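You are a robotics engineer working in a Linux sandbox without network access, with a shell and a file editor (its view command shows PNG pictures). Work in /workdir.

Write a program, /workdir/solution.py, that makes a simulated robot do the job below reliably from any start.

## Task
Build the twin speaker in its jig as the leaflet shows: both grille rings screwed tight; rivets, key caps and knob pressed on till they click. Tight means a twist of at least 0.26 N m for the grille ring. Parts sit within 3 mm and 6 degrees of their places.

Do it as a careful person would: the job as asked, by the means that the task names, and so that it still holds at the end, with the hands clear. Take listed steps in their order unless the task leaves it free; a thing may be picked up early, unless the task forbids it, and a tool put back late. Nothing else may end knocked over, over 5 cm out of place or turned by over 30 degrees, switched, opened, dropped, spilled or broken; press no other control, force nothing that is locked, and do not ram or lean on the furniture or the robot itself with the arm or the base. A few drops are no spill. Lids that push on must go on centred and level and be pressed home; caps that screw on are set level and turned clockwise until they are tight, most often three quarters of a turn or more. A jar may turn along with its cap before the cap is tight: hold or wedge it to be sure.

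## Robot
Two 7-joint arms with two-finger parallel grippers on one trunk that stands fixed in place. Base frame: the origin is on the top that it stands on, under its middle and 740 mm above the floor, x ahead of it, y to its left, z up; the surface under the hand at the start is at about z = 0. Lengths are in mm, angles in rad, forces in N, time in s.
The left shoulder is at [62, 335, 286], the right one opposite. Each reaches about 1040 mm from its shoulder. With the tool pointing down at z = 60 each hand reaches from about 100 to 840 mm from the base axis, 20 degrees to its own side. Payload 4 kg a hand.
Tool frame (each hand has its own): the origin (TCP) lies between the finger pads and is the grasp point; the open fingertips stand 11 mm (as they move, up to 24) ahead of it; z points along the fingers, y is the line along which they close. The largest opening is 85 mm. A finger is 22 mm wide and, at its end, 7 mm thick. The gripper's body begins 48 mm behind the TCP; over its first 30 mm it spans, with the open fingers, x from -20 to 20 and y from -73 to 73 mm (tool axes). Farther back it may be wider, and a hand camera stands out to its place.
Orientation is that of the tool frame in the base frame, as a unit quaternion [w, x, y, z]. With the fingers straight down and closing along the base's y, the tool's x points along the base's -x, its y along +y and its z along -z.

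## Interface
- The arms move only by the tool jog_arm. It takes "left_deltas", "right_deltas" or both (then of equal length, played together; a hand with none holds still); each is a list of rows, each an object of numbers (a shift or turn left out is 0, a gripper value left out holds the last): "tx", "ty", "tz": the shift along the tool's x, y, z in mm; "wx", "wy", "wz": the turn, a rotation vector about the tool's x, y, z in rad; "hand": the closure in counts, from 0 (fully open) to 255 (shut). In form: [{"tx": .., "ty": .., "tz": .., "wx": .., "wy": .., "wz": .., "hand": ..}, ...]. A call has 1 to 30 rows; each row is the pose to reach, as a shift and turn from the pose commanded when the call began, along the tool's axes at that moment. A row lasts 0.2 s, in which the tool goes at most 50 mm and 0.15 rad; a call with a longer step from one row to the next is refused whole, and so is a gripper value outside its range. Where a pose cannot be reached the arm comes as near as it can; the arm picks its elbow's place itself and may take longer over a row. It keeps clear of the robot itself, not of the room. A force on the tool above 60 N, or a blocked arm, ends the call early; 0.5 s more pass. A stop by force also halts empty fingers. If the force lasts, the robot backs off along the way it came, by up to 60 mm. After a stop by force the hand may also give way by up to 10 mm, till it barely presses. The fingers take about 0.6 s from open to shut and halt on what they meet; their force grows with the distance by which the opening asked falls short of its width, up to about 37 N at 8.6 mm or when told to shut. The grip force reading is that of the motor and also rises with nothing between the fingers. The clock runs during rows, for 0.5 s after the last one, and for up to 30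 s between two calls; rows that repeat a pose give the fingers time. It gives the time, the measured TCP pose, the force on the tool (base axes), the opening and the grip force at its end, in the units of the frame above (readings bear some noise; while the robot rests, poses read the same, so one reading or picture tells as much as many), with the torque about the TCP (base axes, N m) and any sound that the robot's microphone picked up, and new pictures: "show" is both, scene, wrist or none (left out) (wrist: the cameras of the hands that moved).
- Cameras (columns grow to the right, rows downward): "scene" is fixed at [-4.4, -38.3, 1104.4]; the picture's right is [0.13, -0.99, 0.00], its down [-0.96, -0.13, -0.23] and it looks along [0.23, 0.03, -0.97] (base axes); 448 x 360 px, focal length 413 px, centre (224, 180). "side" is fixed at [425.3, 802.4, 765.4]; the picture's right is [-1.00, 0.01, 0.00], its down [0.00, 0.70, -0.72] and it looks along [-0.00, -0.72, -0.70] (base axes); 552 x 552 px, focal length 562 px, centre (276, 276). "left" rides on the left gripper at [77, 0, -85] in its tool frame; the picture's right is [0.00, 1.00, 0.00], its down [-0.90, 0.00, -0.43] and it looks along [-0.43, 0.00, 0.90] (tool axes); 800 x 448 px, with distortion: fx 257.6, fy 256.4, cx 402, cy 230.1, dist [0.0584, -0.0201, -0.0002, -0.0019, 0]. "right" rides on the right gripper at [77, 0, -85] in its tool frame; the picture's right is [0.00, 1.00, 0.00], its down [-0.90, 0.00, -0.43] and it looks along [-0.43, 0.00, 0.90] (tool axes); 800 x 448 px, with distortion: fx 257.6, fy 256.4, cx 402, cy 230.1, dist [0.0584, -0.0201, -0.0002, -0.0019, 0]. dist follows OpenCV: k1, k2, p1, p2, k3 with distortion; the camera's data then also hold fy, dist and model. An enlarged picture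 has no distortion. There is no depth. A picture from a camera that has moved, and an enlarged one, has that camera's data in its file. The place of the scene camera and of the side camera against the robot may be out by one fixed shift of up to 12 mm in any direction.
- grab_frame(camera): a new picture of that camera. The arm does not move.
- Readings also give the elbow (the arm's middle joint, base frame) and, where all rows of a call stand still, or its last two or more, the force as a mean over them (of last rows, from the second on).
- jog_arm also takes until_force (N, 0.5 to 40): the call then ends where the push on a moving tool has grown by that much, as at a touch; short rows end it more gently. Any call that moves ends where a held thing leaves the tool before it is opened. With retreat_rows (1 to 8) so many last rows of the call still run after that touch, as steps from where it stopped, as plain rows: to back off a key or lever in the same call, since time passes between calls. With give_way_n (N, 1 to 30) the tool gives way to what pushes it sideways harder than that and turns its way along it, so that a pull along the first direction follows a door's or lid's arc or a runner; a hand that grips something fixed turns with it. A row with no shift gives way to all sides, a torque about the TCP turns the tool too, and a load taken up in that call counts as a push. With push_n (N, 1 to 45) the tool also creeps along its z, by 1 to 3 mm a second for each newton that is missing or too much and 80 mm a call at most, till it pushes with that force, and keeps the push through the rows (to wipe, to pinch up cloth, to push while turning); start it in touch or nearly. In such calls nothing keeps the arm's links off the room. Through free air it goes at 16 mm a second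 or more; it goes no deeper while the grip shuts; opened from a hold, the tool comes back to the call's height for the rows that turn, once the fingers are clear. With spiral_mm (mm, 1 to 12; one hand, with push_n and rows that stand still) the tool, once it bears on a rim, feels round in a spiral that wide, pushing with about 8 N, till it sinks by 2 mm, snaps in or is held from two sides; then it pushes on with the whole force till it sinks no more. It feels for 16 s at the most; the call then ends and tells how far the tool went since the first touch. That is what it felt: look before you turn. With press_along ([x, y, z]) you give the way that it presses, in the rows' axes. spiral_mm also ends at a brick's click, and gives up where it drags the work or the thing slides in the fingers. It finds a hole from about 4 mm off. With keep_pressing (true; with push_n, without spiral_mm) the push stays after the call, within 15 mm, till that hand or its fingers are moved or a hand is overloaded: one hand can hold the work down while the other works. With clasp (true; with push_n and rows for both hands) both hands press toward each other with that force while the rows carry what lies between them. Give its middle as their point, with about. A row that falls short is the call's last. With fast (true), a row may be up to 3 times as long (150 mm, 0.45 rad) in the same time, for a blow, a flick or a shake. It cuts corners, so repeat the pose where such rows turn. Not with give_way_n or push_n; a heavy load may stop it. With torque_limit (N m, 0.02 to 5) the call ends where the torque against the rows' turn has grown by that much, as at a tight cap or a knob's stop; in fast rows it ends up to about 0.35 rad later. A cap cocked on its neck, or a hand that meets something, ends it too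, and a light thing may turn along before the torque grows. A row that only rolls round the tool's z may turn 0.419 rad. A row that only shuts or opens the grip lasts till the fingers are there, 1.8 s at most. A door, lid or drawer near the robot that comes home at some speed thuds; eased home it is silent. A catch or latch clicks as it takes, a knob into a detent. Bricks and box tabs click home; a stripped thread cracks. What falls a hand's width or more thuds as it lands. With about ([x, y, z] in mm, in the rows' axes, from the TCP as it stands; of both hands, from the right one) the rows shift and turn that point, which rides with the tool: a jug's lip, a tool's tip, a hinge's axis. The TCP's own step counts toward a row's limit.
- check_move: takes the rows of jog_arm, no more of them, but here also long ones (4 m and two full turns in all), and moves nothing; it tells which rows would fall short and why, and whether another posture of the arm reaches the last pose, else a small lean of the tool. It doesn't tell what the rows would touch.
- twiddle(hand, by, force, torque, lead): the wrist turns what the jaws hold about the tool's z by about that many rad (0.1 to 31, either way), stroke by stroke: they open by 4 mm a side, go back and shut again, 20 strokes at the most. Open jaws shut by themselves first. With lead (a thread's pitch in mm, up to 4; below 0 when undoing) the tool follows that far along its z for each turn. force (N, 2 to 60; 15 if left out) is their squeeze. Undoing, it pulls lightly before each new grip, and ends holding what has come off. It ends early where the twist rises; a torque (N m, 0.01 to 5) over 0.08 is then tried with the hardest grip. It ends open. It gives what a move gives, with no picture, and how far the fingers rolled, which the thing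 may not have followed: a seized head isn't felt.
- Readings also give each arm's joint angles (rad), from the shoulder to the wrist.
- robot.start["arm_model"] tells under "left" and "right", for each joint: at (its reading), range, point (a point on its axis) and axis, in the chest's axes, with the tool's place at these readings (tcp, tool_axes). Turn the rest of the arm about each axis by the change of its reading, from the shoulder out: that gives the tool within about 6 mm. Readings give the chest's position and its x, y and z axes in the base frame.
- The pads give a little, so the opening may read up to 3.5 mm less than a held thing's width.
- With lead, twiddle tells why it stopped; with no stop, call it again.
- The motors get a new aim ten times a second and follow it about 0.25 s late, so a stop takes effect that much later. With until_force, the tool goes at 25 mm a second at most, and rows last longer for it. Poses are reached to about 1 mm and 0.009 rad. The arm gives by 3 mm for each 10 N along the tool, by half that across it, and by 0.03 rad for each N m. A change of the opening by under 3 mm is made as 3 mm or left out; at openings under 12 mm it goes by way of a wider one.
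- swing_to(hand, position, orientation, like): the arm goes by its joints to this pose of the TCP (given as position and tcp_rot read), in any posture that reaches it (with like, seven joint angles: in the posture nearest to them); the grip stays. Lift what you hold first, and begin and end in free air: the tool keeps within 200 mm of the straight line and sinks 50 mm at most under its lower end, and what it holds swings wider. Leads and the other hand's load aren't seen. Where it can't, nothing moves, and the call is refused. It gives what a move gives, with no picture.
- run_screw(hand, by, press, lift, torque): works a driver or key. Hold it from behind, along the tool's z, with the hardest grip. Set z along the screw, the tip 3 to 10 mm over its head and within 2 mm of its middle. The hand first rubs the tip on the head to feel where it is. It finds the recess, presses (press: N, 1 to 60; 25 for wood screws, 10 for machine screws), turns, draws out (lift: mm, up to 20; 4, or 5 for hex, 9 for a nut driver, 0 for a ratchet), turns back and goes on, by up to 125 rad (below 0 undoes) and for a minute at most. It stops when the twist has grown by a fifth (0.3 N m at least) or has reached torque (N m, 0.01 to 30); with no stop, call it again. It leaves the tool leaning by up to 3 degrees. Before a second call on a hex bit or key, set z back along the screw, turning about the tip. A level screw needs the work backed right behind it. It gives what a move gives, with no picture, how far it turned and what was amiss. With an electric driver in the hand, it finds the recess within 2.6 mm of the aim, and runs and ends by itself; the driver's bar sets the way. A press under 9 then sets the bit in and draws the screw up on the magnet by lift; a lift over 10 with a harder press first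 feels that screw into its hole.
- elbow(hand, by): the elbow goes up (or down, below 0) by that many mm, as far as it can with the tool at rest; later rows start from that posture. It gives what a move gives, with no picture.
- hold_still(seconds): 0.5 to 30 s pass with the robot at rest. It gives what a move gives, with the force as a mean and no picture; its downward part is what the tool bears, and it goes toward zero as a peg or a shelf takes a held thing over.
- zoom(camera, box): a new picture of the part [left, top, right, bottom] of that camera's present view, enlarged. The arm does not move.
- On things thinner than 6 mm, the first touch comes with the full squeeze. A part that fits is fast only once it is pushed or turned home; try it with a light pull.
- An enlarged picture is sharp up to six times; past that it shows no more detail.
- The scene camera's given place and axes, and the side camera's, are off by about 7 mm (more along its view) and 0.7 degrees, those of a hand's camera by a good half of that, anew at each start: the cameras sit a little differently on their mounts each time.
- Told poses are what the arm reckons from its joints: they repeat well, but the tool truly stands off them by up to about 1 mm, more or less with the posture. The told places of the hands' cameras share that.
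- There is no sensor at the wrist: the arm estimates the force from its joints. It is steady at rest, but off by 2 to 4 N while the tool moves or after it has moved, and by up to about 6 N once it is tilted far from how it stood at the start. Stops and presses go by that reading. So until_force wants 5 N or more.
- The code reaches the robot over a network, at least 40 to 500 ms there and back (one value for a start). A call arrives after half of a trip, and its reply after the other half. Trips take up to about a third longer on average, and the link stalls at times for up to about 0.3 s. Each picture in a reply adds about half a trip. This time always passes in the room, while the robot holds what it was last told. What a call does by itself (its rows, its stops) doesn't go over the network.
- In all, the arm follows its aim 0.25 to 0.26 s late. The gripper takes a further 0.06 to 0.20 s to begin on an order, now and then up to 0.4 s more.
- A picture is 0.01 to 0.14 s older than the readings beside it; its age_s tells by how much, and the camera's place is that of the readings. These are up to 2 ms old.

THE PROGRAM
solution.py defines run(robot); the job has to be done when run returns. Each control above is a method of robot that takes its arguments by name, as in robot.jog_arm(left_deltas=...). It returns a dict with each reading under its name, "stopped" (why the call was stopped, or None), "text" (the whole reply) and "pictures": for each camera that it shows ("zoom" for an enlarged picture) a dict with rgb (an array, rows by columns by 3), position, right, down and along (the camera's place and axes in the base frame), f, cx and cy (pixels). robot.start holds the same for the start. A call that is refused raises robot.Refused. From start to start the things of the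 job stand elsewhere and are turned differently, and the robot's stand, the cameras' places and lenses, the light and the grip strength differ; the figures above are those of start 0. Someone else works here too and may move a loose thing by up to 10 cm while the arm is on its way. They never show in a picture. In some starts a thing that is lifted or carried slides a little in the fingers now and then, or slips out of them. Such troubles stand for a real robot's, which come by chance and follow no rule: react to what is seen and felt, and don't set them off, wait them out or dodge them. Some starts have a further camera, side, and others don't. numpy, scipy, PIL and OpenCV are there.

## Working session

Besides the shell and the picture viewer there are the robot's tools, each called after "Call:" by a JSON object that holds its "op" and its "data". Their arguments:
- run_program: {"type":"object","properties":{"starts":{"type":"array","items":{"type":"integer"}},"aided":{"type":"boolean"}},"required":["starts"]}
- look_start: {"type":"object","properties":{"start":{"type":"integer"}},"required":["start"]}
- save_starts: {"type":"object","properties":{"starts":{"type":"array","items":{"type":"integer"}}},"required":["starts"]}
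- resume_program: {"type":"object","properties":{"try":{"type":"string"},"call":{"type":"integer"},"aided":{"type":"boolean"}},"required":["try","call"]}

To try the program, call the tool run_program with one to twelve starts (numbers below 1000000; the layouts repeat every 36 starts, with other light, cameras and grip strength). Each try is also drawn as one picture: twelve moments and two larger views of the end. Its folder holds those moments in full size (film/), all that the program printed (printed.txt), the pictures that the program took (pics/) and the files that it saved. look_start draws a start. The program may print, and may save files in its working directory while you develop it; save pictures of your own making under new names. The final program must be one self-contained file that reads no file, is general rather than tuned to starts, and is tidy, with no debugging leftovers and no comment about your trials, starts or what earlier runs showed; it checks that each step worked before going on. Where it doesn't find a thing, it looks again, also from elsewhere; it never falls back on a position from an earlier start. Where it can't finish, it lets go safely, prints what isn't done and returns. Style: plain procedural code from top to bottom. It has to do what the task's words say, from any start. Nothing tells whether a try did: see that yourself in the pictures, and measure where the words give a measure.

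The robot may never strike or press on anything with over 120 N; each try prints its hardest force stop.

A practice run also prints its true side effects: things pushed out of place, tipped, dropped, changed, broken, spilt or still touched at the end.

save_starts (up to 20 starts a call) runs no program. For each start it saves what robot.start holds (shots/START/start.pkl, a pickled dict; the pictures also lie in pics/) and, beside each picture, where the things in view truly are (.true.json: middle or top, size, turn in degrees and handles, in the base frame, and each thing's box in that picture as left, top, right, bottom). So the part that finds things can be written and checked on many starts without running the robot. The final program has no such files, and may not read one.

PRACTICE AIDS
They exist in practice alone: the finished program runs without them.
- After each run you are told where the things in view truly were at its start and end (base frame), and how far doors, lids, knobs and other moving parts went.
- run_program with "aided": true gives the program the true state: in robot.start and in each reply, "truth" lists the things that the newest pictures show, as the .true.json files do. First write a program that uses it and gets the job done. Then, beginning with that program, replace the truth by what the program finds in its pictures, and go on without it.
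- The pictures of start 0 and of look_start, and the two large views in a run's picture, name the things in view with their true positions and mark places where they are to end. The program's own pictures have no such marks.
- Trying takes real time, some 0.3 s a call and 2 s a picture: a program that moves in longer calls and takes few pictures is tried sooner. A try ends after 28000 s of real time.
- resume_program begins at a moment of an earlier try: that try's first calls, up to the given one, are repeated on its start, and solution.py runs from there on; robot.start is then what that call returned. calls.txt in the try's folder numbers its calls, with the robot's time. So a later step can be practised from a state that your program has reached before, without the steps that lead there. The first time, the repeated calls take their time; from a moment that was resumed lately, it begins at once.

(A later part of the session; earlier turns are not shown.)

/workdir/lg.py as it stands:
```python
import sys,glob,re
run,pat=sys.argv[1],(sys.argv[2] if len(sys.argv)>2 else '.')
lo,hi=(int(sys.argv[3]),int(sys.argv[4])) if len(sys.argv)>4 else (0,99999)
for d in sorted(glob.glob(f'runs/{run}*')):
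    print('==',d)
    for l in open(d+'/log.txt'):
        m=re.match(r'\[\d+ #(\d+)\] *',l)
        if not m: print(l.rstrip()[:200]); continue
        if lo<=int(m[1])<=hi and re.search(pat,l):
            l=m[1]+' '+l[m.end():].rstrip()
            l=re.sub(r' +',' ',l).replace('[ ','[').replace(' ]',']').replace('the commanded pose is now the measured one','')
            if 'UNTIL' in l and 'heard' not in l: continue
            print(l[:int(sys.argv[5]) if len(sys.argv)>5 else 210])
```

Call:
{"op": "run_program", "data": {"starts": [100,101,102,103,104,105,106,107,108,109,110,111]}}

```text
start 100: the program ran to its end; ended at 1264 s after 536 calls; force stops 0; side effects: none; picture: runs/035_start100/film.png
truly, at the start (base frame, mm): battery pack middle [385.0, 202.0, 10.0], turned 74.0 degrees; felt pad middle [423.0, 128.0, 8.0], turned 76.0 degrees; felt pad middle [166.0, 323.0, 8.0], turned 129.0 degrees; amplifier board middle [452.0, 33.0, 15.0], turned 98.0 degrees; front panel middle [425.0, 377.0, 7.0], turned 119.0 degrees; speaker driver middle [310.0, -445.0, 17.0], turned -58.0 degrees; speaker driver middle [130.0, -171.0, 17.0], turned 162.0 degrees; grille ring middle [283.0, -213.0, 10.0], turned -37.0 degrees; grille ring middle [189.0, -256.0, 10.0], turned 165.0 degrees; push rivet middle [151.0, -64.0, 12.0], turned -147.0 degrees; push rivet middle [414.0, -163.0, 12.0], turned -102.0 degrees; push rivet middle [502.0, -368.0, 12.0], turned -105.0 degrees; push rivet middle [544.0, -336.0, 12.0], turned 93.0 degrees; red key cap middle [405.0, -339.0, 6.0], turned -102.0 degrees; white key cap middle [484.0, -221.0, 6.0], turned 168.0 degrees; yellow key cap middle [349.0, -204.0, 6.0], turned -32.0 degrees
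truly, at the end (base frame, mm): battery pack middle [310.0, -10.0, 22.0], turned 91.0 degrees; felt pad middle [309.0, 57.0, 20.0], turned 91.0 degrees; felt pad middle [311.0, -77.0, 20.0], turned 91.0 degrees; amplifier board middle [310.0, -9.0, 50.0], turned -89.0 degrees; front panel middle [310.0, -10.0, 55.0], turned 90.0 degrees; speaker driver middle [309.0, 56.0, 53.0], turned -103.0 degrees; speaker driver middle [311.0, -75.0, 53.0], turned 68.0 degrees; grille ring middle [309.0, 56.0, 64.0], turned 116.0 degrees; grille ring middle [310.0, -76.0, 64.0], turned -39.0 degrees; push rivet middle [347.0, -110.0, 53.0], turned -79.0 degrees; push rivet middle [275.0, -111.0, 53.0], turned 178.0 degrees; push rivet middle [274.0, 91.0, 53.0], turned 90.0 degrees; push rivet middle [346.0, 92.0, 53.0], turned -138.0 degrees; red key cap middle [294.0, 8.0, 62.0], turned -30.0 degrees; white key cap middle [294.0, -10.0, 62.0], turned -71.0 degrees; yellow key cap middle [294.0, -28.0, 62.0], turned 28.0 degrees
The speaker is built.

start 101: the program ran to its end; ended at 1577 s after 608 calls; force stops 0; side effects: none; picture: runs/035_start101/film.png
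truly, at the start (base frame, mm): battery pack middle [185.0, 47.0, 10.0], turned -83.0 degrees; felt pad middle [247.0, 283.0, 8.0], turned -135.0 degrees; felt pad middle [328.0, 207.0, 8.0], turned -41.0 degrees; amplifier board middle [448.0, 70.0, 15.0], turned 41.0 degrees; front panel middle [440.0, 266.0, 7.0], turned -98.0 degrees; speaker driver middle [598.0, -295.0, 17.0], turned -57.0 degrees; speaker driver middle [375.0, -397.0, 17.0], turned 44.0 degrees; grille ring middle [320.0, -222.0, 10.0], turned 46.0 degrees; grille ring middle [597.0, -415.0, 10.0], turned -100.0 degrees; push rivet middle [532.0, -82.0, 12.0], turned -20.0 degrees; push rivet middle [168.0, -9.0, 12.0], turned 133.0 degrees; push rivet middle [519.0, -279.0, 12.0], turned -48.0 degrees; push rivet middle [386.0, -105.0, 9.0], turned -7.0 degrees; red key cap middle [393.0, -208.0, 6.0], turned 96.0 degrees; white key cap middle [119.0, -84.0, 6.0], turned -34.0 degrees; yellow key cap middle [546.0, -355.0, 6.0], turned -176.0 degrees
truly, at the end (base frame, mm): battery pack middle [310.0, -11.0, 22.0], turned -89.0 degrees; felt pad middle [310.0, -78.0, 20.0], turned 90.0 degrees; felt pad middle [310.0, 57.0, 20.0], turned -90.0 degrees; amplifier board middle [311.0, -11.0, 50.0], turned -90.0 degrees; front panel middle [310.0, -10.0, 55.0], turned -89.0 degrees; speaker driver middle [309.0, 56.0, 53.0], turned -60.0 degrees; speaker driver middle [310.0, -75.0, 53.0], turned 151.0 degrees; grille ring middle [309.0, 56.0, 64.0], turned -178.0 degrees; grille ring middle [311.0, -76.0, 64.0], turned 172.0 degrees; push rivet middle [274.0, 91.0, 53.0], turned 81.0 degrees; push rivet middle [347.0, -111.0, 53.0], turned -43.0 degrees; push rivet middle [346.0,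 91.0, 53.0], turned -117.0 degrees; push rivet middle [275.0, -111.0, 53.0], turned 38.0 degrees; red key cap middle [295.0, 7.0, 62.0], turned 67.0 degrees; white key cap middle [295.0, -11.0, 62.0], turned 176.0 degrees; yellow key cap middle [295.0, -29.0, 62.0], turned -85.0 degrees
The speaker is built.

start 102: the program ran to its end; ended at 1770 s after 693 calls; force stops 0; side effects: none; picture: runs/035_start102/film.png
truly, at the start (base frame, mm): battery pack middle [225.0, 433.0, 10.0], turned -55.0 degrees; felt pad middle [304.0, 232.0, 8.0], turned 46.0 degrees; felt pad middle [160.0, 317.0, 8.0], turned -139.0 degrees; amplifier board middle [433.0, 64.0, 15.0], turned 125.0 degrees; front panel middle [430.0, 277.0, 7.0], turned -99.0 degrees; speaker driver middle [365.0, -215.0, 17.0], turned -173.0 degrees; speaker driver middle [117.0, -113.0, 17.0], turned -52.0 degrees; grille ring middle [240.0, -233.0, 10.0], turned -38.0 degrees; grille ring middle [225.0, -449.0, 10.0], turned 20.0 degrees; push rivet middle [566.0, 241.0, 12.0], turned -88.0 degrees; push rivet middle [500.0, -40.0, 12.0], turned -57.0 degrees; push rivet middle [473.0, -215.0, 12.0], turned 10.0 degrees; push rivet middle [516.0, -195.0, 12.0], turned 76.0 degrees; red key cap middle [401.0, -286.0, 6.0], turned -60.0 degrees; white key cap middle [421.0, -131.0, 6.0], turned 38.0 degrees; yellow key cap middle [513.0, -252.0, 6.0], turned 69.0 degrees
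truly, at the end (base frame, mm): battery pack middle [311.0, -9.0, 22.0], turned -90.0 degrees; felt pad middle [310.0, 58.0, 20.0], turned -90.0 degrees; felt pad middle [311.0, -78.0, 20.0], turned 90.0 degrees; amplifier board middle [311.0, -9.0, 50.0], turned -90.0 degrees; front panel middle [310.0, -10.0, 55.0], turned -89.0 degrees; speaker driver middle [309.0, 57.0, 53.0], turned 155.0 degrees; speaker driver middle [310.0, -76.0, 53.0], turned -96.0 degrees; grille ring middle [309.0, 56.0, 64.0], turned 114.0 degrees; grille ring middle [310.0, -76.0, 64.0], turned 100.0 degrees; push rivet middle [275.0, -111.0, 53.0], turned -48.0 degrees; push rivet middle [273.0, 91.0, 53.0], turned 12.0 degrees; push rivet middle [347.0, -110.0, 53.0], turned 156.0 degrees; push rivet middle [345.0, 92.0, 53.0], turned 26.0 degrees; red key cap middle [295.0, 9.0, 62.0], turned 11.0 degrees; white key cap middle [295.0, -9.0, 62.0], turned -112.0 degrees; yellow key cap middle [295.0, -27.0, 62.0], turned 148.0 degrees
The speaker is built.

start 103: the program ran to its end; ended at 1524 s after 618 calls; force stops 0; side effects: none; picture: runs/035_start103/film.png
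truly, at the start (base frame, mm): battery pack middle [181.0, 216.0, 10.0], turned 148.0 degrees; felt pad middle [271.0, 192.0, 8.0], turned 94.0 degrees; felt pad middle [133.0, 442.0, 8.0], turned -142.0 degrees; amplifier board middle [489.0, 92.0, 15.0], turned -93.0 degrees; front panel middle [445.0, 301.0, 7.0], turned -63.0 degrees; speaker driver middle [510.0, -192.0, 17.0], turned -98.0 degrees; speaker driver middle [257.0, -303.0, 17.0], turned -135.0 degrees; grille ring middle [176.0, -49.0, 10.0], turned 155.0 degrees; grille ring middle [302.0, -442.0, 10.0], turned 104.0 degrees; push rivet middle [244.0, -214.0, 12.0], turned 162.0 degrees; push rivet middle [153.0, 40.0, 12.0], turned 164.0 degrees; push rivet middle [172.0, -181.0, 12.0], turned -146.0 degrees; push rivet middle [53.0, -228.0, 12.0], turned -150.0 degrees; red key cap middle [501.0, -368.0, 6.0], turned 179.0 degrees; white key cap middle [412.0, -15.0, 6.0], turned -123.0 degrees; yellow key cap middle [467.0, 7.0, 6.0], turned -87.0 degrees
truly, at the end (base frame, mm): battery pack middle [310.0, -10.0, 22.0], turned -90.0 degrees; felt pad middle [309.0, 58.0, 20.0], turned -89.0 degrees; felt pad middle [311.0, -78.0, 20.0], turned -89.0 degrees; amplifier board middle [310.0, -10.0, 50.0], turned -89.0 degrees; front panel middle [310.0, -10.0, 55.0], turned -90.0 degrees; speaker driver middle [309.0, 56.0, 53.0], turned 127.0 degrees; speaker driver middle [310.0, -77.0, 53.0], turned -146.0 degrees; grille ring middle [309.0, 56.0, 64.0], turned 171.0 degrees; grille ring middle [310.0, -76.0, 64.0], turned 121.0 degrees; push rivet middle [346.0, 91.0, 53.0], turned 68.0 degrees; push rivet middle [274.0, 91.0, 53.0], turned 76.0 degrees; push rivet middle [275.0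, -111.0, 53.0], turned -50.0 degrees; push rivet middle [347.0, -111.0, 53.0], turned -167.0 degrees; red key cap middle [294.0, 8.0, 62.0], turned -104.0 degrees; white key cap middle [294.0, -10.0, 62.0], turned 161.0 degrees; yellow key cap middle [295.0, -28.0, 62.0], turned -71.0 degrees
The speaker is built.

start 104: the program ran to its end; ended at 2521 s after 890 calls; force stops 0; side effects: none; picture: runs/035_start104/film.png
truly, at the start (base frame, mm): battery pack middle [197.0, 267.0, 10.0], turned -120.0 degrees; felt pad middle [315.0, 318.0, 8.0], turned 21.0 degrees; felt pad middle [296.0, 556.0, 8.0], turned 133.0 degrees; amplifier board middle [479.0, 187.0, 15.0], turned 102.0 degrees; front panel middle [482.0, 463.0, 7.0], turned 14.0 degrees; speaker driver middle [175.0, -122.0, 17.0], turned -116.0 degrees; speaker driver middle [126.0, -215.0, 17.0], turned -43.0 degrees; grille ring middle [316.0, -108.0, 10.0], turned 9.0 degrees; grille ring middle [411.0, -122.0, 10.0], turned -98.0 degrees; push rivet middle [486.0, -11.0, 12.0], turned 144.0 degrees; push rivet middle [400.0, 103.0, 12.0], turned -171.0 degrees; push rivet middle [550.0, -228.0, 12.0], turned 151.0 degrees; push rivet middle [275.0, -249.0, 12.0], turned -122.0 degrees; red key cap middle [378.0, -266.0, 6.0], turned 176.0 degrees; white key cap middle [430.0, -368.0, 6.0], turned 94.0 degrees; yellow key cap middle [504.0, -304.0, 6.0], turned -157.0 degrees
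truly, at the end (base frame, mm): battery pack middle [309.0, 90.0, 22.0], turned 91.0 degrees; felt pad middle [310.0, 22.0, 20.0], turned 90.0 degrees; felt pad middle [309.0, 158.0, 20.0], turned 90.0 degrees; amplifier board middle [309.0, 90.0, 50.0], turned -89.0 degrees; front panel middle [310.0, 91.0, 55.0], turned -90.0 degrees; speaker driver middle [310.0, 156.0, 53.0], turned -130.0 degrees; speaker driver middle [311.0, 24.0, 53.0], turned -42.0 degrees; grille ring middle [309.0, 157.0, 64.0], turned 148.0 degrees; grille ring middle [310.0, 25.0, 64.0], turned 131.0 degrees; push rivet middle [274.0, -11.0, 53.0], turned -60.0 degrees; push rivet middle [273.0, 191.0, 53.0], turned 154.0 degrees; push rivet middle [345.0, 192.0, 53.0], turned 179.0 degrees; push rivet middle [346.0, -10.0, 53.0], turned 46.0 degrees; red key cap middle [293.0, 108.0, 62.0], turned -123.0 degrees; white key cap middle [5.0, 111.0, 7.0], turned -125.0 degrees; yellow key cap middle [504.0, -304.0, 6.0], turned -157.0 degrees
Not built in: white key cap, yellow key cap, knob

start 105: the program ran to its end; ended at 1152 s after 506 calls; force stops 0; side effects: none; picture: runs/035_start105/film.png
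truly, at the start (base frame, mm): battery pack middle [346.0, 419.0, 10.0], turned -66.0 degrees; felt pad middle [130.0, 243.0, 8.0], turned -147.0 degrees; felt pad middle [211.0, 107.0, 8.0], turned 5.0 degrees; amplifier board middle [437.0, 222.0, 15.0], turned -96.0 degrees; front panel middle [574.0, 401.0, 7.0], turned 130.0 degrees; speaker driver middle [147.0, -106.0, 17.0], turned -120.0 degrees; speaker driver middle [490.0, -324.0, 17.0], turned 77.0 degrees; grille ring middle [299.0, -124.0, 10.0], turned 159.0 degrees; grille ring middle [348.0, -261.0, 10.0], turned -42.0 degrees; push rivet middle [495.0, 133.0, 12.0], turned -91.0 degrees; push rivet middle [449.0, 114.0, 12.0], turned 180.0 degrees; push rivet middle [499.0, 105.0, 12.0], turned 98.0 degrees; push rivet middle [153.0, -230.0, 12.0], turned 140.0 degrees; red key cap middle [495.0, -111.0, 6.0], turned -33.0 degrees; white key cap middle [396.0, -127.0, 6.0], turned -116.0 degrees; yellow key cap middle [259.0, -283.0, 6.0], turned 23.0 degrees
truly, at the end (base frame, mm): battery pack middle [310.0, 91.0, 22.0], turned -89.0 degrees; felt pad middle [311.0, 23.0, 20.0], turned -90.0 degrees; felt pad middle [310.0, 158.0, 20.0], turned -89.0 degrees; amplifier board middle [311.0, 91.0, 50.0], turned -90.0 degrees; front panel middle [310.0, 90.0, 55.0], turned 90.0 degrees; speaker driver middle [311.0, 24.0, 53.0], turned 15.0 degrees; speaker driver middle [311.0, 156.0, 53.0], turned 5.0 degrees; grille ring middle [310.0, 156.0, 64.0], turned -64.0 degrees; grille ring middle [310.0, 24.0, 64.0], turned -157.0 degrees; push rivet middle [275.0, -11.0, 53.0], turned 167.0 degrees; push rivet middle [346.0, 192.0, 53.0], turned -180.0 degrees; push rivet middle [274.0,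 191.0, 53.0], turned -65.0 degrees; push rivet middle [347.0, -10.0, 53.0], turned -66.0 degrees; red key cap middle [295.0, 109.0, 62.0], turned -2.0 degrees; white key cap middle [295.0, 91.0, 62.0], turned -56.0 degrees; yellow key cap middle [295.0, 73.0, 62.0], turned -172.0 degrees
The speaker is built.

start 106: the program ran to its end; ended at 1527 s after 590 calls; force stops 0; side effects: none; picture: runs/035_start106/film.png
truly, at the start (base frame, mm): battery pack middle [162.0, 326.0, 10.0], turned 46.0 degrees; felt pad middle [277.0, 398.0, 8.0], turned 130.0 degrees; felt pad middle [236.0, 523.0, 8.0], turned 160.0 degrees; amplifier board middle [437.0, 295.0, 15.0], turned -113.0 degrees; front panel middle [481.0, 448.0, 7.0], turned 12.0 degrees; speaker driver middle [414.0, -199.0, 17.0], turned 46.0 degrees; speaker driver middle [180.0, 9.0, 17.0], turned 107.0 degrees; grille ring middle [523.0, -171.0, 10.0], turned -170.0 degrees; grille ring middle [265.0, -273.0, 10.0], turned -29.0 degrees; push rivet middle [256.0, -133.0, 12.0], turned 46.0 degrees; push rivet middle [497.0, 215.0, 12.0], turned 20.0 degrees; push rivet middle [328.0, -81.0, 12.0], turned -127.0 degrees; push rivet middle [409.0, 178.0, 12.0], turned 121.0 degrees; red key cap middle [218.0, 196.0, 6.0], turned -174.0 degrees; white key cap middle [442.0, -73.0, 6.0], turned -21.0 degrees; yellow key cap middle [208.0, -187.0, 6.0], turned 118.0 degrees
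truly, at the end (base frame, mm): battery pack middle [310.0, 140.0, 22.0], turned -89.0 degrees; felt pad middle [309.0, 208.0, 20.0], turned -90.0 degrees; felt pad middle [311.0, 73.0, 20.0], turned -90.0 degrees; amplifier board middle [310.0, 141.0, 50.0], turned -90.0 degrees; front panel middle [310.0, 141.0, 55.0], turned -89.0 degrees; speaker driver middle [309.0, 206.0, 53.0], turned 16.0 degrees; speaker driver middle [311.0, 74.0, 53.0], turned 123.0 degrees; grille ring middle [309.0, 207.0, 64.0], turned -51.0 degrees; grille ring middle [311.0, 75.0, 64.0], turned -73.0 degrees; push rivet middle [347.0, 40.0, 53.0], turned 106.0 degrees; push rivet middle [274.0, 241.0, 53.0], turned -124.0 degrees; push rivet middle [346.0, 242.0, 53.0], turned 106.0 degrees; push rivet middle [275.0, 39.0, 53.0], turned -46.0 degrees; red key cap middle [293.0, 159.0, 62.0], turned -99.0 degrees; white key cap middle [294.0, 141.0, 62.0], turned 39.0 degrees; yellow key cap middle [294.0, 123.0, 62.0], turned -76.0 degrees
The speaker is built.

start 107: the program ran to its end; ended at 1466 s after 579 calls; force stops 0; side effects: none; picture: runs/035_start107/film.png
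truly, at the start (base frame, mm): battery pack middle [99.0, 201.0, 10.0], turned -1.0 degrees; felt pad middle [174.0, 214.0, 8.0], turned -32.0 degrees; felt pad middle [166.0, 337.0, 8.0], turned -166.0 degrees; amplifier board middle [350.0, 245.0, 15.0], turned 179.0 degrees; front panel middle [555.0, 370.0, 7.0], turned 118.0 degrees; speaker driver middle [164.0, -173.0, 17.0], turned 4.0 degrees; speaker driver middle [411.0, -219.0, 17.0], turned 9.0 degrees; grille ring middle [294.0, -245.0, 10.0], turned -96.0 degrees; grille ring middle [531.0, -383.0, 10.0], turned 23.0 degrees; push rivet middle [417.0, -305.0, 12.0], turned 82.0 degrees; push rivet middle [349.0, -296.0, 12.0], turned 28.0 degrees; push rivet middle [461.0, 113.0, 12.0], turned 151.0 degrees; push rivet middle [226.0, -186.0, 12.0], turned 176.0 degrees; red key cap middle [512.0, -293.0, 6.0], turned -10.0 degrees; white key cap middle [294.0, -469.0, 6.0], turned 143.0 degrees; yellow key cap middle [466.0, -296.0, 6.0], turned 110.0 degrees
truly, at the end (base frame, mm): battery pack middle [311.0, -10.0, 22.0], turned -89.0 degrees; felt pad middle [310.0, 58.0, 20.0], turned -90.0 degrees; felt pad middle [311.0, -77.0, 20.0], turned 90.0 degrees; amplifier board middle [311.0, -9.0, 50.0], turned -90.0 degrees; front panel middle [310.0, -9.0, 55.0], turned 90.0 degrees; speaker driver middle [309.0, -76.0, 53.0], turned -82.0 degrees; speaker driver middle [311.0, 57.0, 53.0], turned -21.0 degrees; grille ring middle [310.0, -75.0, 64.0], turned -139.0 degrees; grille ring middle [310.0, 57.0, 64.0], turned 112.0 degrees; push rivet middle [347.0, 91.0, 53.0], turned 175.0 degrees; push rivet middle [275.0, -111.0, 53.0], turned 91.0 degrees; push rivet middle [275.0, 91.0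, 53.0], turned 179.0 degrees; push rivet middle [347.0, -111.0, 53.0], turned 154.0 degrees; red key cap middle [295.0, 9.0, 62.0], turned 65.0 degrees; white key cap middle [295.0, -9.0, 62.0], turned 19.0 degrees; yellow key cap middle [295.0, -27.0, 62.0], turned -164.0 degrees
The speaker is built.

start 108: the program ran to its end; ended at 1587 s after 590 calls; force stops 0; side effects: none; picture: runs/035_start108/film.png
truly, at the start (base frame, mm): battery pack middle [297.0, 313.0, 10.0], turned -171.0 degrees; felt pad middle [266.0, 193.0, 8.0], turned -100.0 degrees; felt pad middle [294.0, 420.0, 8.0], turned -179.0 degrees; amplifier board middle [450.0, 133.0, 15.0], turned -14.0 degrees; front panel middle [546.0, 370.0, 7.0], turned 32.0 degrees; speaker driver middle [417.0, -44.0, 17.0], turned -75.0 degrees; speaker driver middle [500.0, -112.0, 17.0], turned -98.0 degrees; grille ring middle [557.0, -287.0, 10.0], turned -39.0 degrees; grille ring middle [406.0, -303.0, 10.0], turned -127.0 degrees; push rivet middle [390.0, -213.0, 12.0], turned -45.0 degrees; push rivet middle [516.0, -182.0, 12.0], turned -54.0 degrees; push rivet middle [567.0, -392.0, 12.0], turned -92.0 degrees; push rivet middle [199.0, -321.0, 12.0], turned 57.0 degrees; red key cap middle [479.0, -234.0, 6.0], turned -27.0 degrees; white key cap middle [503.0, 59.0, 6.0], turned 39.0 degrees; yellow key cap middle [244.0, -188.0, 6.0], turned -67.0 degrees
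truly, at the end (base frame, mm): battery pack middle [310.0, -10.0, 22.0], turned 91.0 degrees; felt pad middle [310.0, 58.0, 20.0], turned 90.0 degrees; felt pad middle [311.0, -78.0, 20.0], turned 91.0 degrees; amplifier board middle [311.0, -10.0, 50.0], turned -90.0 degrees; front panel middle [310.0, -10.0, 55.0], turned 90.0 degrees; speaker driver middle [309.0, 56.0, 53.0], turned -135.0 degrees; speaker driver middle [311.0, -77.0, 53.0], turned -51.0 degrees; grille ring middle [310.0, -76.0, 64.0], turned -66.0 degrees; grille ring middle [309.0, 56.0, 64.0], turned -37.0 degrees; push rivet middle [275.0, -111.0, 53.0], turned 120.0 degrees; push rivet middle [274.0, 91.0, 53.0], turned -92.0 degrees; push rivet middle [346.0, 91.0, 53.0], turned -78.0 degrees; push rivet middle [347.0, -111.0, 53.0], turned 85.0 degrees; red key cap middle [295.0, 8.0, 62.0], turned 34.0 degrees; white key cap middle [295.0, -10.0, 62.0], turned 10.0 degrees; yellow key cap middle [295.0, -28.0, 62.0], turned -81.0 degrees
The speaker is built.

start 109: the program ran to its end; ended at 1214 s after 536 calls; force stops 0; side effects: none; picture: runs/035_start109/film.png
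truly, at the start (base frame, mm): battery pack middle [270.0, 404.0, 10.0], turned 23.0 degrees; felt pad middle [145.0, 435.0, 8.0], turned -80.0 degrees; felt pad middle [254.0, 495.0, 8.0], turned -42.0 degrees; amplifier board middle [481.0, 166.0, 15.0], turned -123.0 degrees; front panel middle [469.0, 361.0, 7.0], turned 113.0 degrees; speaker driver middle [420.0, -124.0, 17.0], turned 132.0 degrees; speaker driver middle [508.0, -77.0, 17.0], turned 157.0 degrees; grille ring middle [281.0, -173.0, 10.0], turned 26.0 degrees; grille ring middle [388.0, -228.0, 10.0], turned 34.0 degrees; push rivet middle [191.0, 106.0, 12.0], turned -42.0 degrees; push rivet middle [218.0, 194.0, 12.0], turned -22.0 degrees; push rivet middle [424.0, -354.0, 12.0], turned 85.0 degrees; push rivet middle [385.0, -79.0, 12.0], turned -98.0 degrees; red key cap middle [163.0, -3.0, 6.0], turned 44.0 degrees; white key cap middle [348.0, -330.0, 6.0], turned -121.0 degrees; yellow key cap middle [428.0, -321.0, 6.0], turned 122.0 degrees
truly, at the end (base frame, mm): battery pack middle [309.0, 91.0, 22.0], turned -89.0 degrees; felt pad middle [311.0, 23.0, 20.0], turned 90.0 degrees; felt pad middle [310.0, 159.0, 20.0], turned -90.0 degrees; amplifier board middle [310.0, 91.0, 50.0], turned -90.0 degrees; front panel middle [310.0, 91.0, 55.0], turned 90.0 degrees; speaker driver middle [310.0, 156.0, 53.0], turned 89.0 degrees; speaker driver middle [311.0, 24.0, 53.0], turned -143.0 degrees; grille ring middle [310.0, 25.0, 64.0], turned -34.0 degrees; grille ring middle [309.0, 157.0, 64.0], turned 175.0 degrees; push rivet middle [275.0, -11.0, 53.0], turned -3.0 degrees; push rivet middle [347.0, -10.0, 53.0], turned 80.0 degrees; push rivet middle [273.0, 191.0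, 53.0], turned -143.0 degrees; push rivet middle [345.0, 192.0, 53.0], turned 145.0 degrees; red key cap middle [293.0, 109.0, 62.0], turned 23.0 degrees; white key cap middle [294.0, 91.0, 62.0], turned -30.0 degrees; yellow key cap middle [294.0, 73.0, 62.0], turned -148.0 degrees
The speaker is built.

start 110: the program ran to its end; ended at 1150 s after 517 calls; force stops 0; side effects: none; picture: runs/035_start110/film.png
truly, at the start (base frame, mm): battery pack middle [169.0, 267.0, 10.0], turned 33.0 degrees; felt pad middle [286.0, 300.0, 8.0], turned -167.0 degrees; felt pad middle [148.0, 463.0, 8.0], turned 31.0 degrees; amplifier board middle [454.0, 260.0, 15.0], turned -68.0 degrees; front panel middle [393.0, 467.0, 7.0], turned -62.0 degrees; speaker driver middle [418.0, -176.0, 17.0], turned 138.0 degrees; speaker driver middle [535.0, -287.0, 17.0], turned 147.0 degrees; grille ring middle [195.0, -154.0, 10.0], turned 141.0 degrees; grille ring middle [238.0, -280.0, 10.0], turned 176.0 degrees; push rivet middle [439.0, -87.0, 12.0], turned 34.0 degrees; push rivet middle [474.0, -201.0, 12.0], turned 154.0 degrees; push rivet middle [316.0, -166.0, 12.0], turned -68.0 degrees; push rivet middle [454.0, -286.0, 12.0], turned 173.0 degrees; red key cap middle [525.0, 51.0, 6.0], turned -159.0 degrees; white key cap middle [396.0, 40.0, 6.0], turned -142.0 degrees; yellow key cap middle [364.0, -100.0, 6.0], turned -99.0 degrees
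truly, at the end (base frame, mm): battery pack middle [310.0, 91.0, 22.0], turned 90.0 degrees; felt pad middle [310.0, 159.0, 20.0], turned 90.0 degrees; felt pad middle [311.0, 22.0, 20.0], turned -90.0 degrees; amplifier board middle [311.0, 91.0, 50.0], turned -90.0 degrees; front panel middle [310.0, 91.0, 55.0], turned -90.0 degrees; speaker driver middle [310.0, 157.0, 53.0], turned 108.0 degrees; speaker driver middle [311.0, 26.0, 53.0], turned -134.0 degrees; grille ring middle [309.0, 157.0, 64.0], turned -65.0 degrees; grille ring middle [310.0, 25.0, 64.0], turned 131.0 degrees; push rivet middle [347.0, -10.0, 53.0], turned -64.0 degrees; push rivet middle [346.0, 192.0, 53.0], turned 116.0 degrees; push rivet middle [275.0, -11.0, 53.0], turned 52.0 degrees; push rivet middle [274.0, 191.0, 53.0], turned 113.0 degrees; red key cap middle [295.0, 109.0, 62.0], turned -158.0 degrees; white key cap middle [295.0, 91.0, 62.0], turned -52.0 degrees; yellow key cap middle [295.0, 73.0, 62.0], turned -39.0 degrees
The speaker is built.

start 111: the program ran to its end; ended at 1454 s after 616 calls; force stops 0; side effects: none; picture: runs/035_start111/film.png
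truly, at the start (base frame, mm): battery pack middle [212.0, 211.0, 10.0], turned -7.0 degrees; felt pad middle [194.0, 397.0, 8.0], turned 53.0 degrees; felt pad middle [93.0, 142.0, 8.0], turned -121.0 degrees; amplifier board middle [114.0, -7.0, 15.0], turned -153.0 degrees; front panel middle [391.0, 324.0, 7.0], turned -160.0 degrees; speaker driver middle [340.0, -215.0, 17.0], turned 157.0 degrees; speaker driver middle [250.0, -287.0, 17.0], turned 155.0 degrees; grille ring middle [497.0, -276.0, 10.0], turned -129.0 degrees; grille ring middle [398.0, -298.0, 10.0], turned 73.0 degrees; push rivet middle [282.0, 197.0, 12.0], turned 45.0 degrees; push rivet middle [423.0, 116.0, 12.0], turned -9.0 degrees; push rivet middle [204.0, -196.0, 12.0], turned -61.0 degrees; push rivet middle [374.0, 4.0, 12.0], turned -68.0 degrees; red key cap middle [337.0, -288.0, 6.0], turned 63.0 degrees; white key cap middle [326.0, -357.0, 6.0], turned 30.0 degrees; yellow key cap middle [57.0, -91.0, 6.0], turned -34.0 degrees
truly, at the end (base frame, mm): battery pack middle [259.0, -11.0, 22.0], turned -89.0 degrees; felt pad middle [260.0, -78.0, 20.0], turned -90.0 degrees; felt pad middle [260.0, 58.0, 20.0], turned 90.0 degrees; amplifier board middle [260.0, -10.0, 50.0], turned -90.0 degrees; front panel middle [259.0, -10.0, 55.0], turned -90.0 degrees; speaker driver middle [259.0, 55.0, 53.0], turned 127.0 degrees; speaker driver middle [260.0, -77.0, 53.0], turned -54.0 degrees; grille ring middle [260.0, -76.0, 64.0], turned -154.0 degrees; grille ring middle [259.0, 56.0, 64.0], turned 166.0 degrees; push rivet middle [225.0, -111.0, 53.0], turned 0.0 degrees; push rivet middle [224.0, 91.0, 53.0], turned -5.0 degrees; push rivet middle [297.0, -111.0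, 53.0], turned 91.0 degrees; push rivet middle [296.0, 91.0, 53.0], turned 33.0 degrees; red key cap middle [244.0, 8.0, 62.0], turned 123.0 degrees; white key cap middle [244.0, -10.0, 62.0], turned -105.0 degrees; yellow key cap middle [244.0, -28.0, 62.0], turned -80.0 degrees
The speaker is built.
```

```bash
cd /workdir; ls runs | tail -15; wc -l src/*.py; python3 lg.py 035 'LOST|spiral|on top|find again|no grasp|None' 0 9999 150 | head -80
```

```text
032_start28
033_start2
034_start3
035_start100
035_start101
035_start102
035_start103
035_start104
035_start105
035_start106
035_start107
035_start108
035_start109
035_start110
035_start111
  327 src/a_core.py
  106 src/b_parts.py
  293 src/c_motion.py
  112 src/d_look.py
  215 src/e_find.py
  175 src/e_lost.py
  218 src/f_plan.py
  187 src/g_hand.py
  158 src/h_build.py
  185 src/i_job.py
 1976 total
== runs/035_start100
238 spiral from 5.947692979136207
== runs/035_start101
69 find again felt pad [247.79 282.27 25.] 130
258 spiral from 5.821664753452623
269 find again push rivet [392.92 -106.34 25.] 130
300 find again push rivet [450. 63.9 25.] 130
603 on top [-0.29 0.09 0.9]
== runs/035_start102
193 LOST push rivet
193 find again push rivet [417.41 -156.53 25.] 130
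223 find again push rivet [450. 65.19 25.] 130
247 LOST push rivet
247 find again push rivet [453.05 51.73 25.] 130
282 LOST push rivet
282 find again push rivet [412.55 85.65 25.] 130
375 spiral from 6.982460417403118
== runs/035_start103
53 LOST felt pad
53 find again felt pad [290.17 146.74 25.] 130
331 find again push rivet [52.6 -228.92 25.] 130
435 LOST speaker driver
435 find again speaker driver [375.69 213.55 25.] 130
== runs/035_start104
47 find again felt pad [295.41 556.77 25.] 130
128 LOST battery pack
128 find again battery pack [269.68 69.91 25.] 130
179 find again battery pack [310.58 5.07 25.] 125
186 find again battery pack [310.58 175.07 25.] 125
193 find again battery pack [140.58 5.07 25.] 125
220 LOST battery pack
220 find again battery pack [424.64 314.68 25.] 130
362 spiral from 5.654003310131259
376 LOST push rivet
376 find again push rivet [421.07 -10.8 25.] 130
435 LOST push rivet
435 find again push rivet [305.37 -164.56 25.] 130
457 LOST push rivet
457 find again push rivet [351.87 -142.83 25.] 130
482 find again push rivet [351.49 -141.53 25.] 30
666 LOST white key cap
666 find again white key cap [293.34 88.92 25.] 130
738 find again white key cap [5.4 113.04 25.] 30
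760 PLAN white key cap None
803 find again white key cap [5.84 113.43 25.] 30
825 PLAN white key cap None
868 find again white key cap [6.2 113.22 25.] 30
889 PLAN white key cap None
== runs/035_start105
498 spiral from 6.172854213445007
== runs/035_start106
217 LOST push rivet
217 find again push rivet [414.92 246.47 25.] 130
302 spiral from 6.2163448769019
355 find again push rivet [255.88 -133.3 25.] 130
404 spiral from 6.43759321932896
585 on top [0.07 0.2 0.39]
== runs/035_start107
324 on top [0.44 0.29 -0.05]
571 spiral from 5.107666166402694
== runs/035_start108
146 no grasp [-0.49 0.06 0.06]
147 find again amplifier board [450.01 133.86 25.] 130
270 LOST push rivet
270 find again push rivet [417.59 154.99 25.] 130
314 spiral from 7.482027883434782
355 spiral from 5.547699499099934
== runs/035_start109
333 spiral from 6.84342652918626
434 find again red key cap [162.17 -2.01 25.] 130
== runs/035_start110
222 spiral from 5.077574804202058
260 spiral from 5.778934440331952
509 spiral from 5.729417255995074
== runs/035_start111
560 LOST knob
560 find again knob [301.3 -297.9 25.] 130
```

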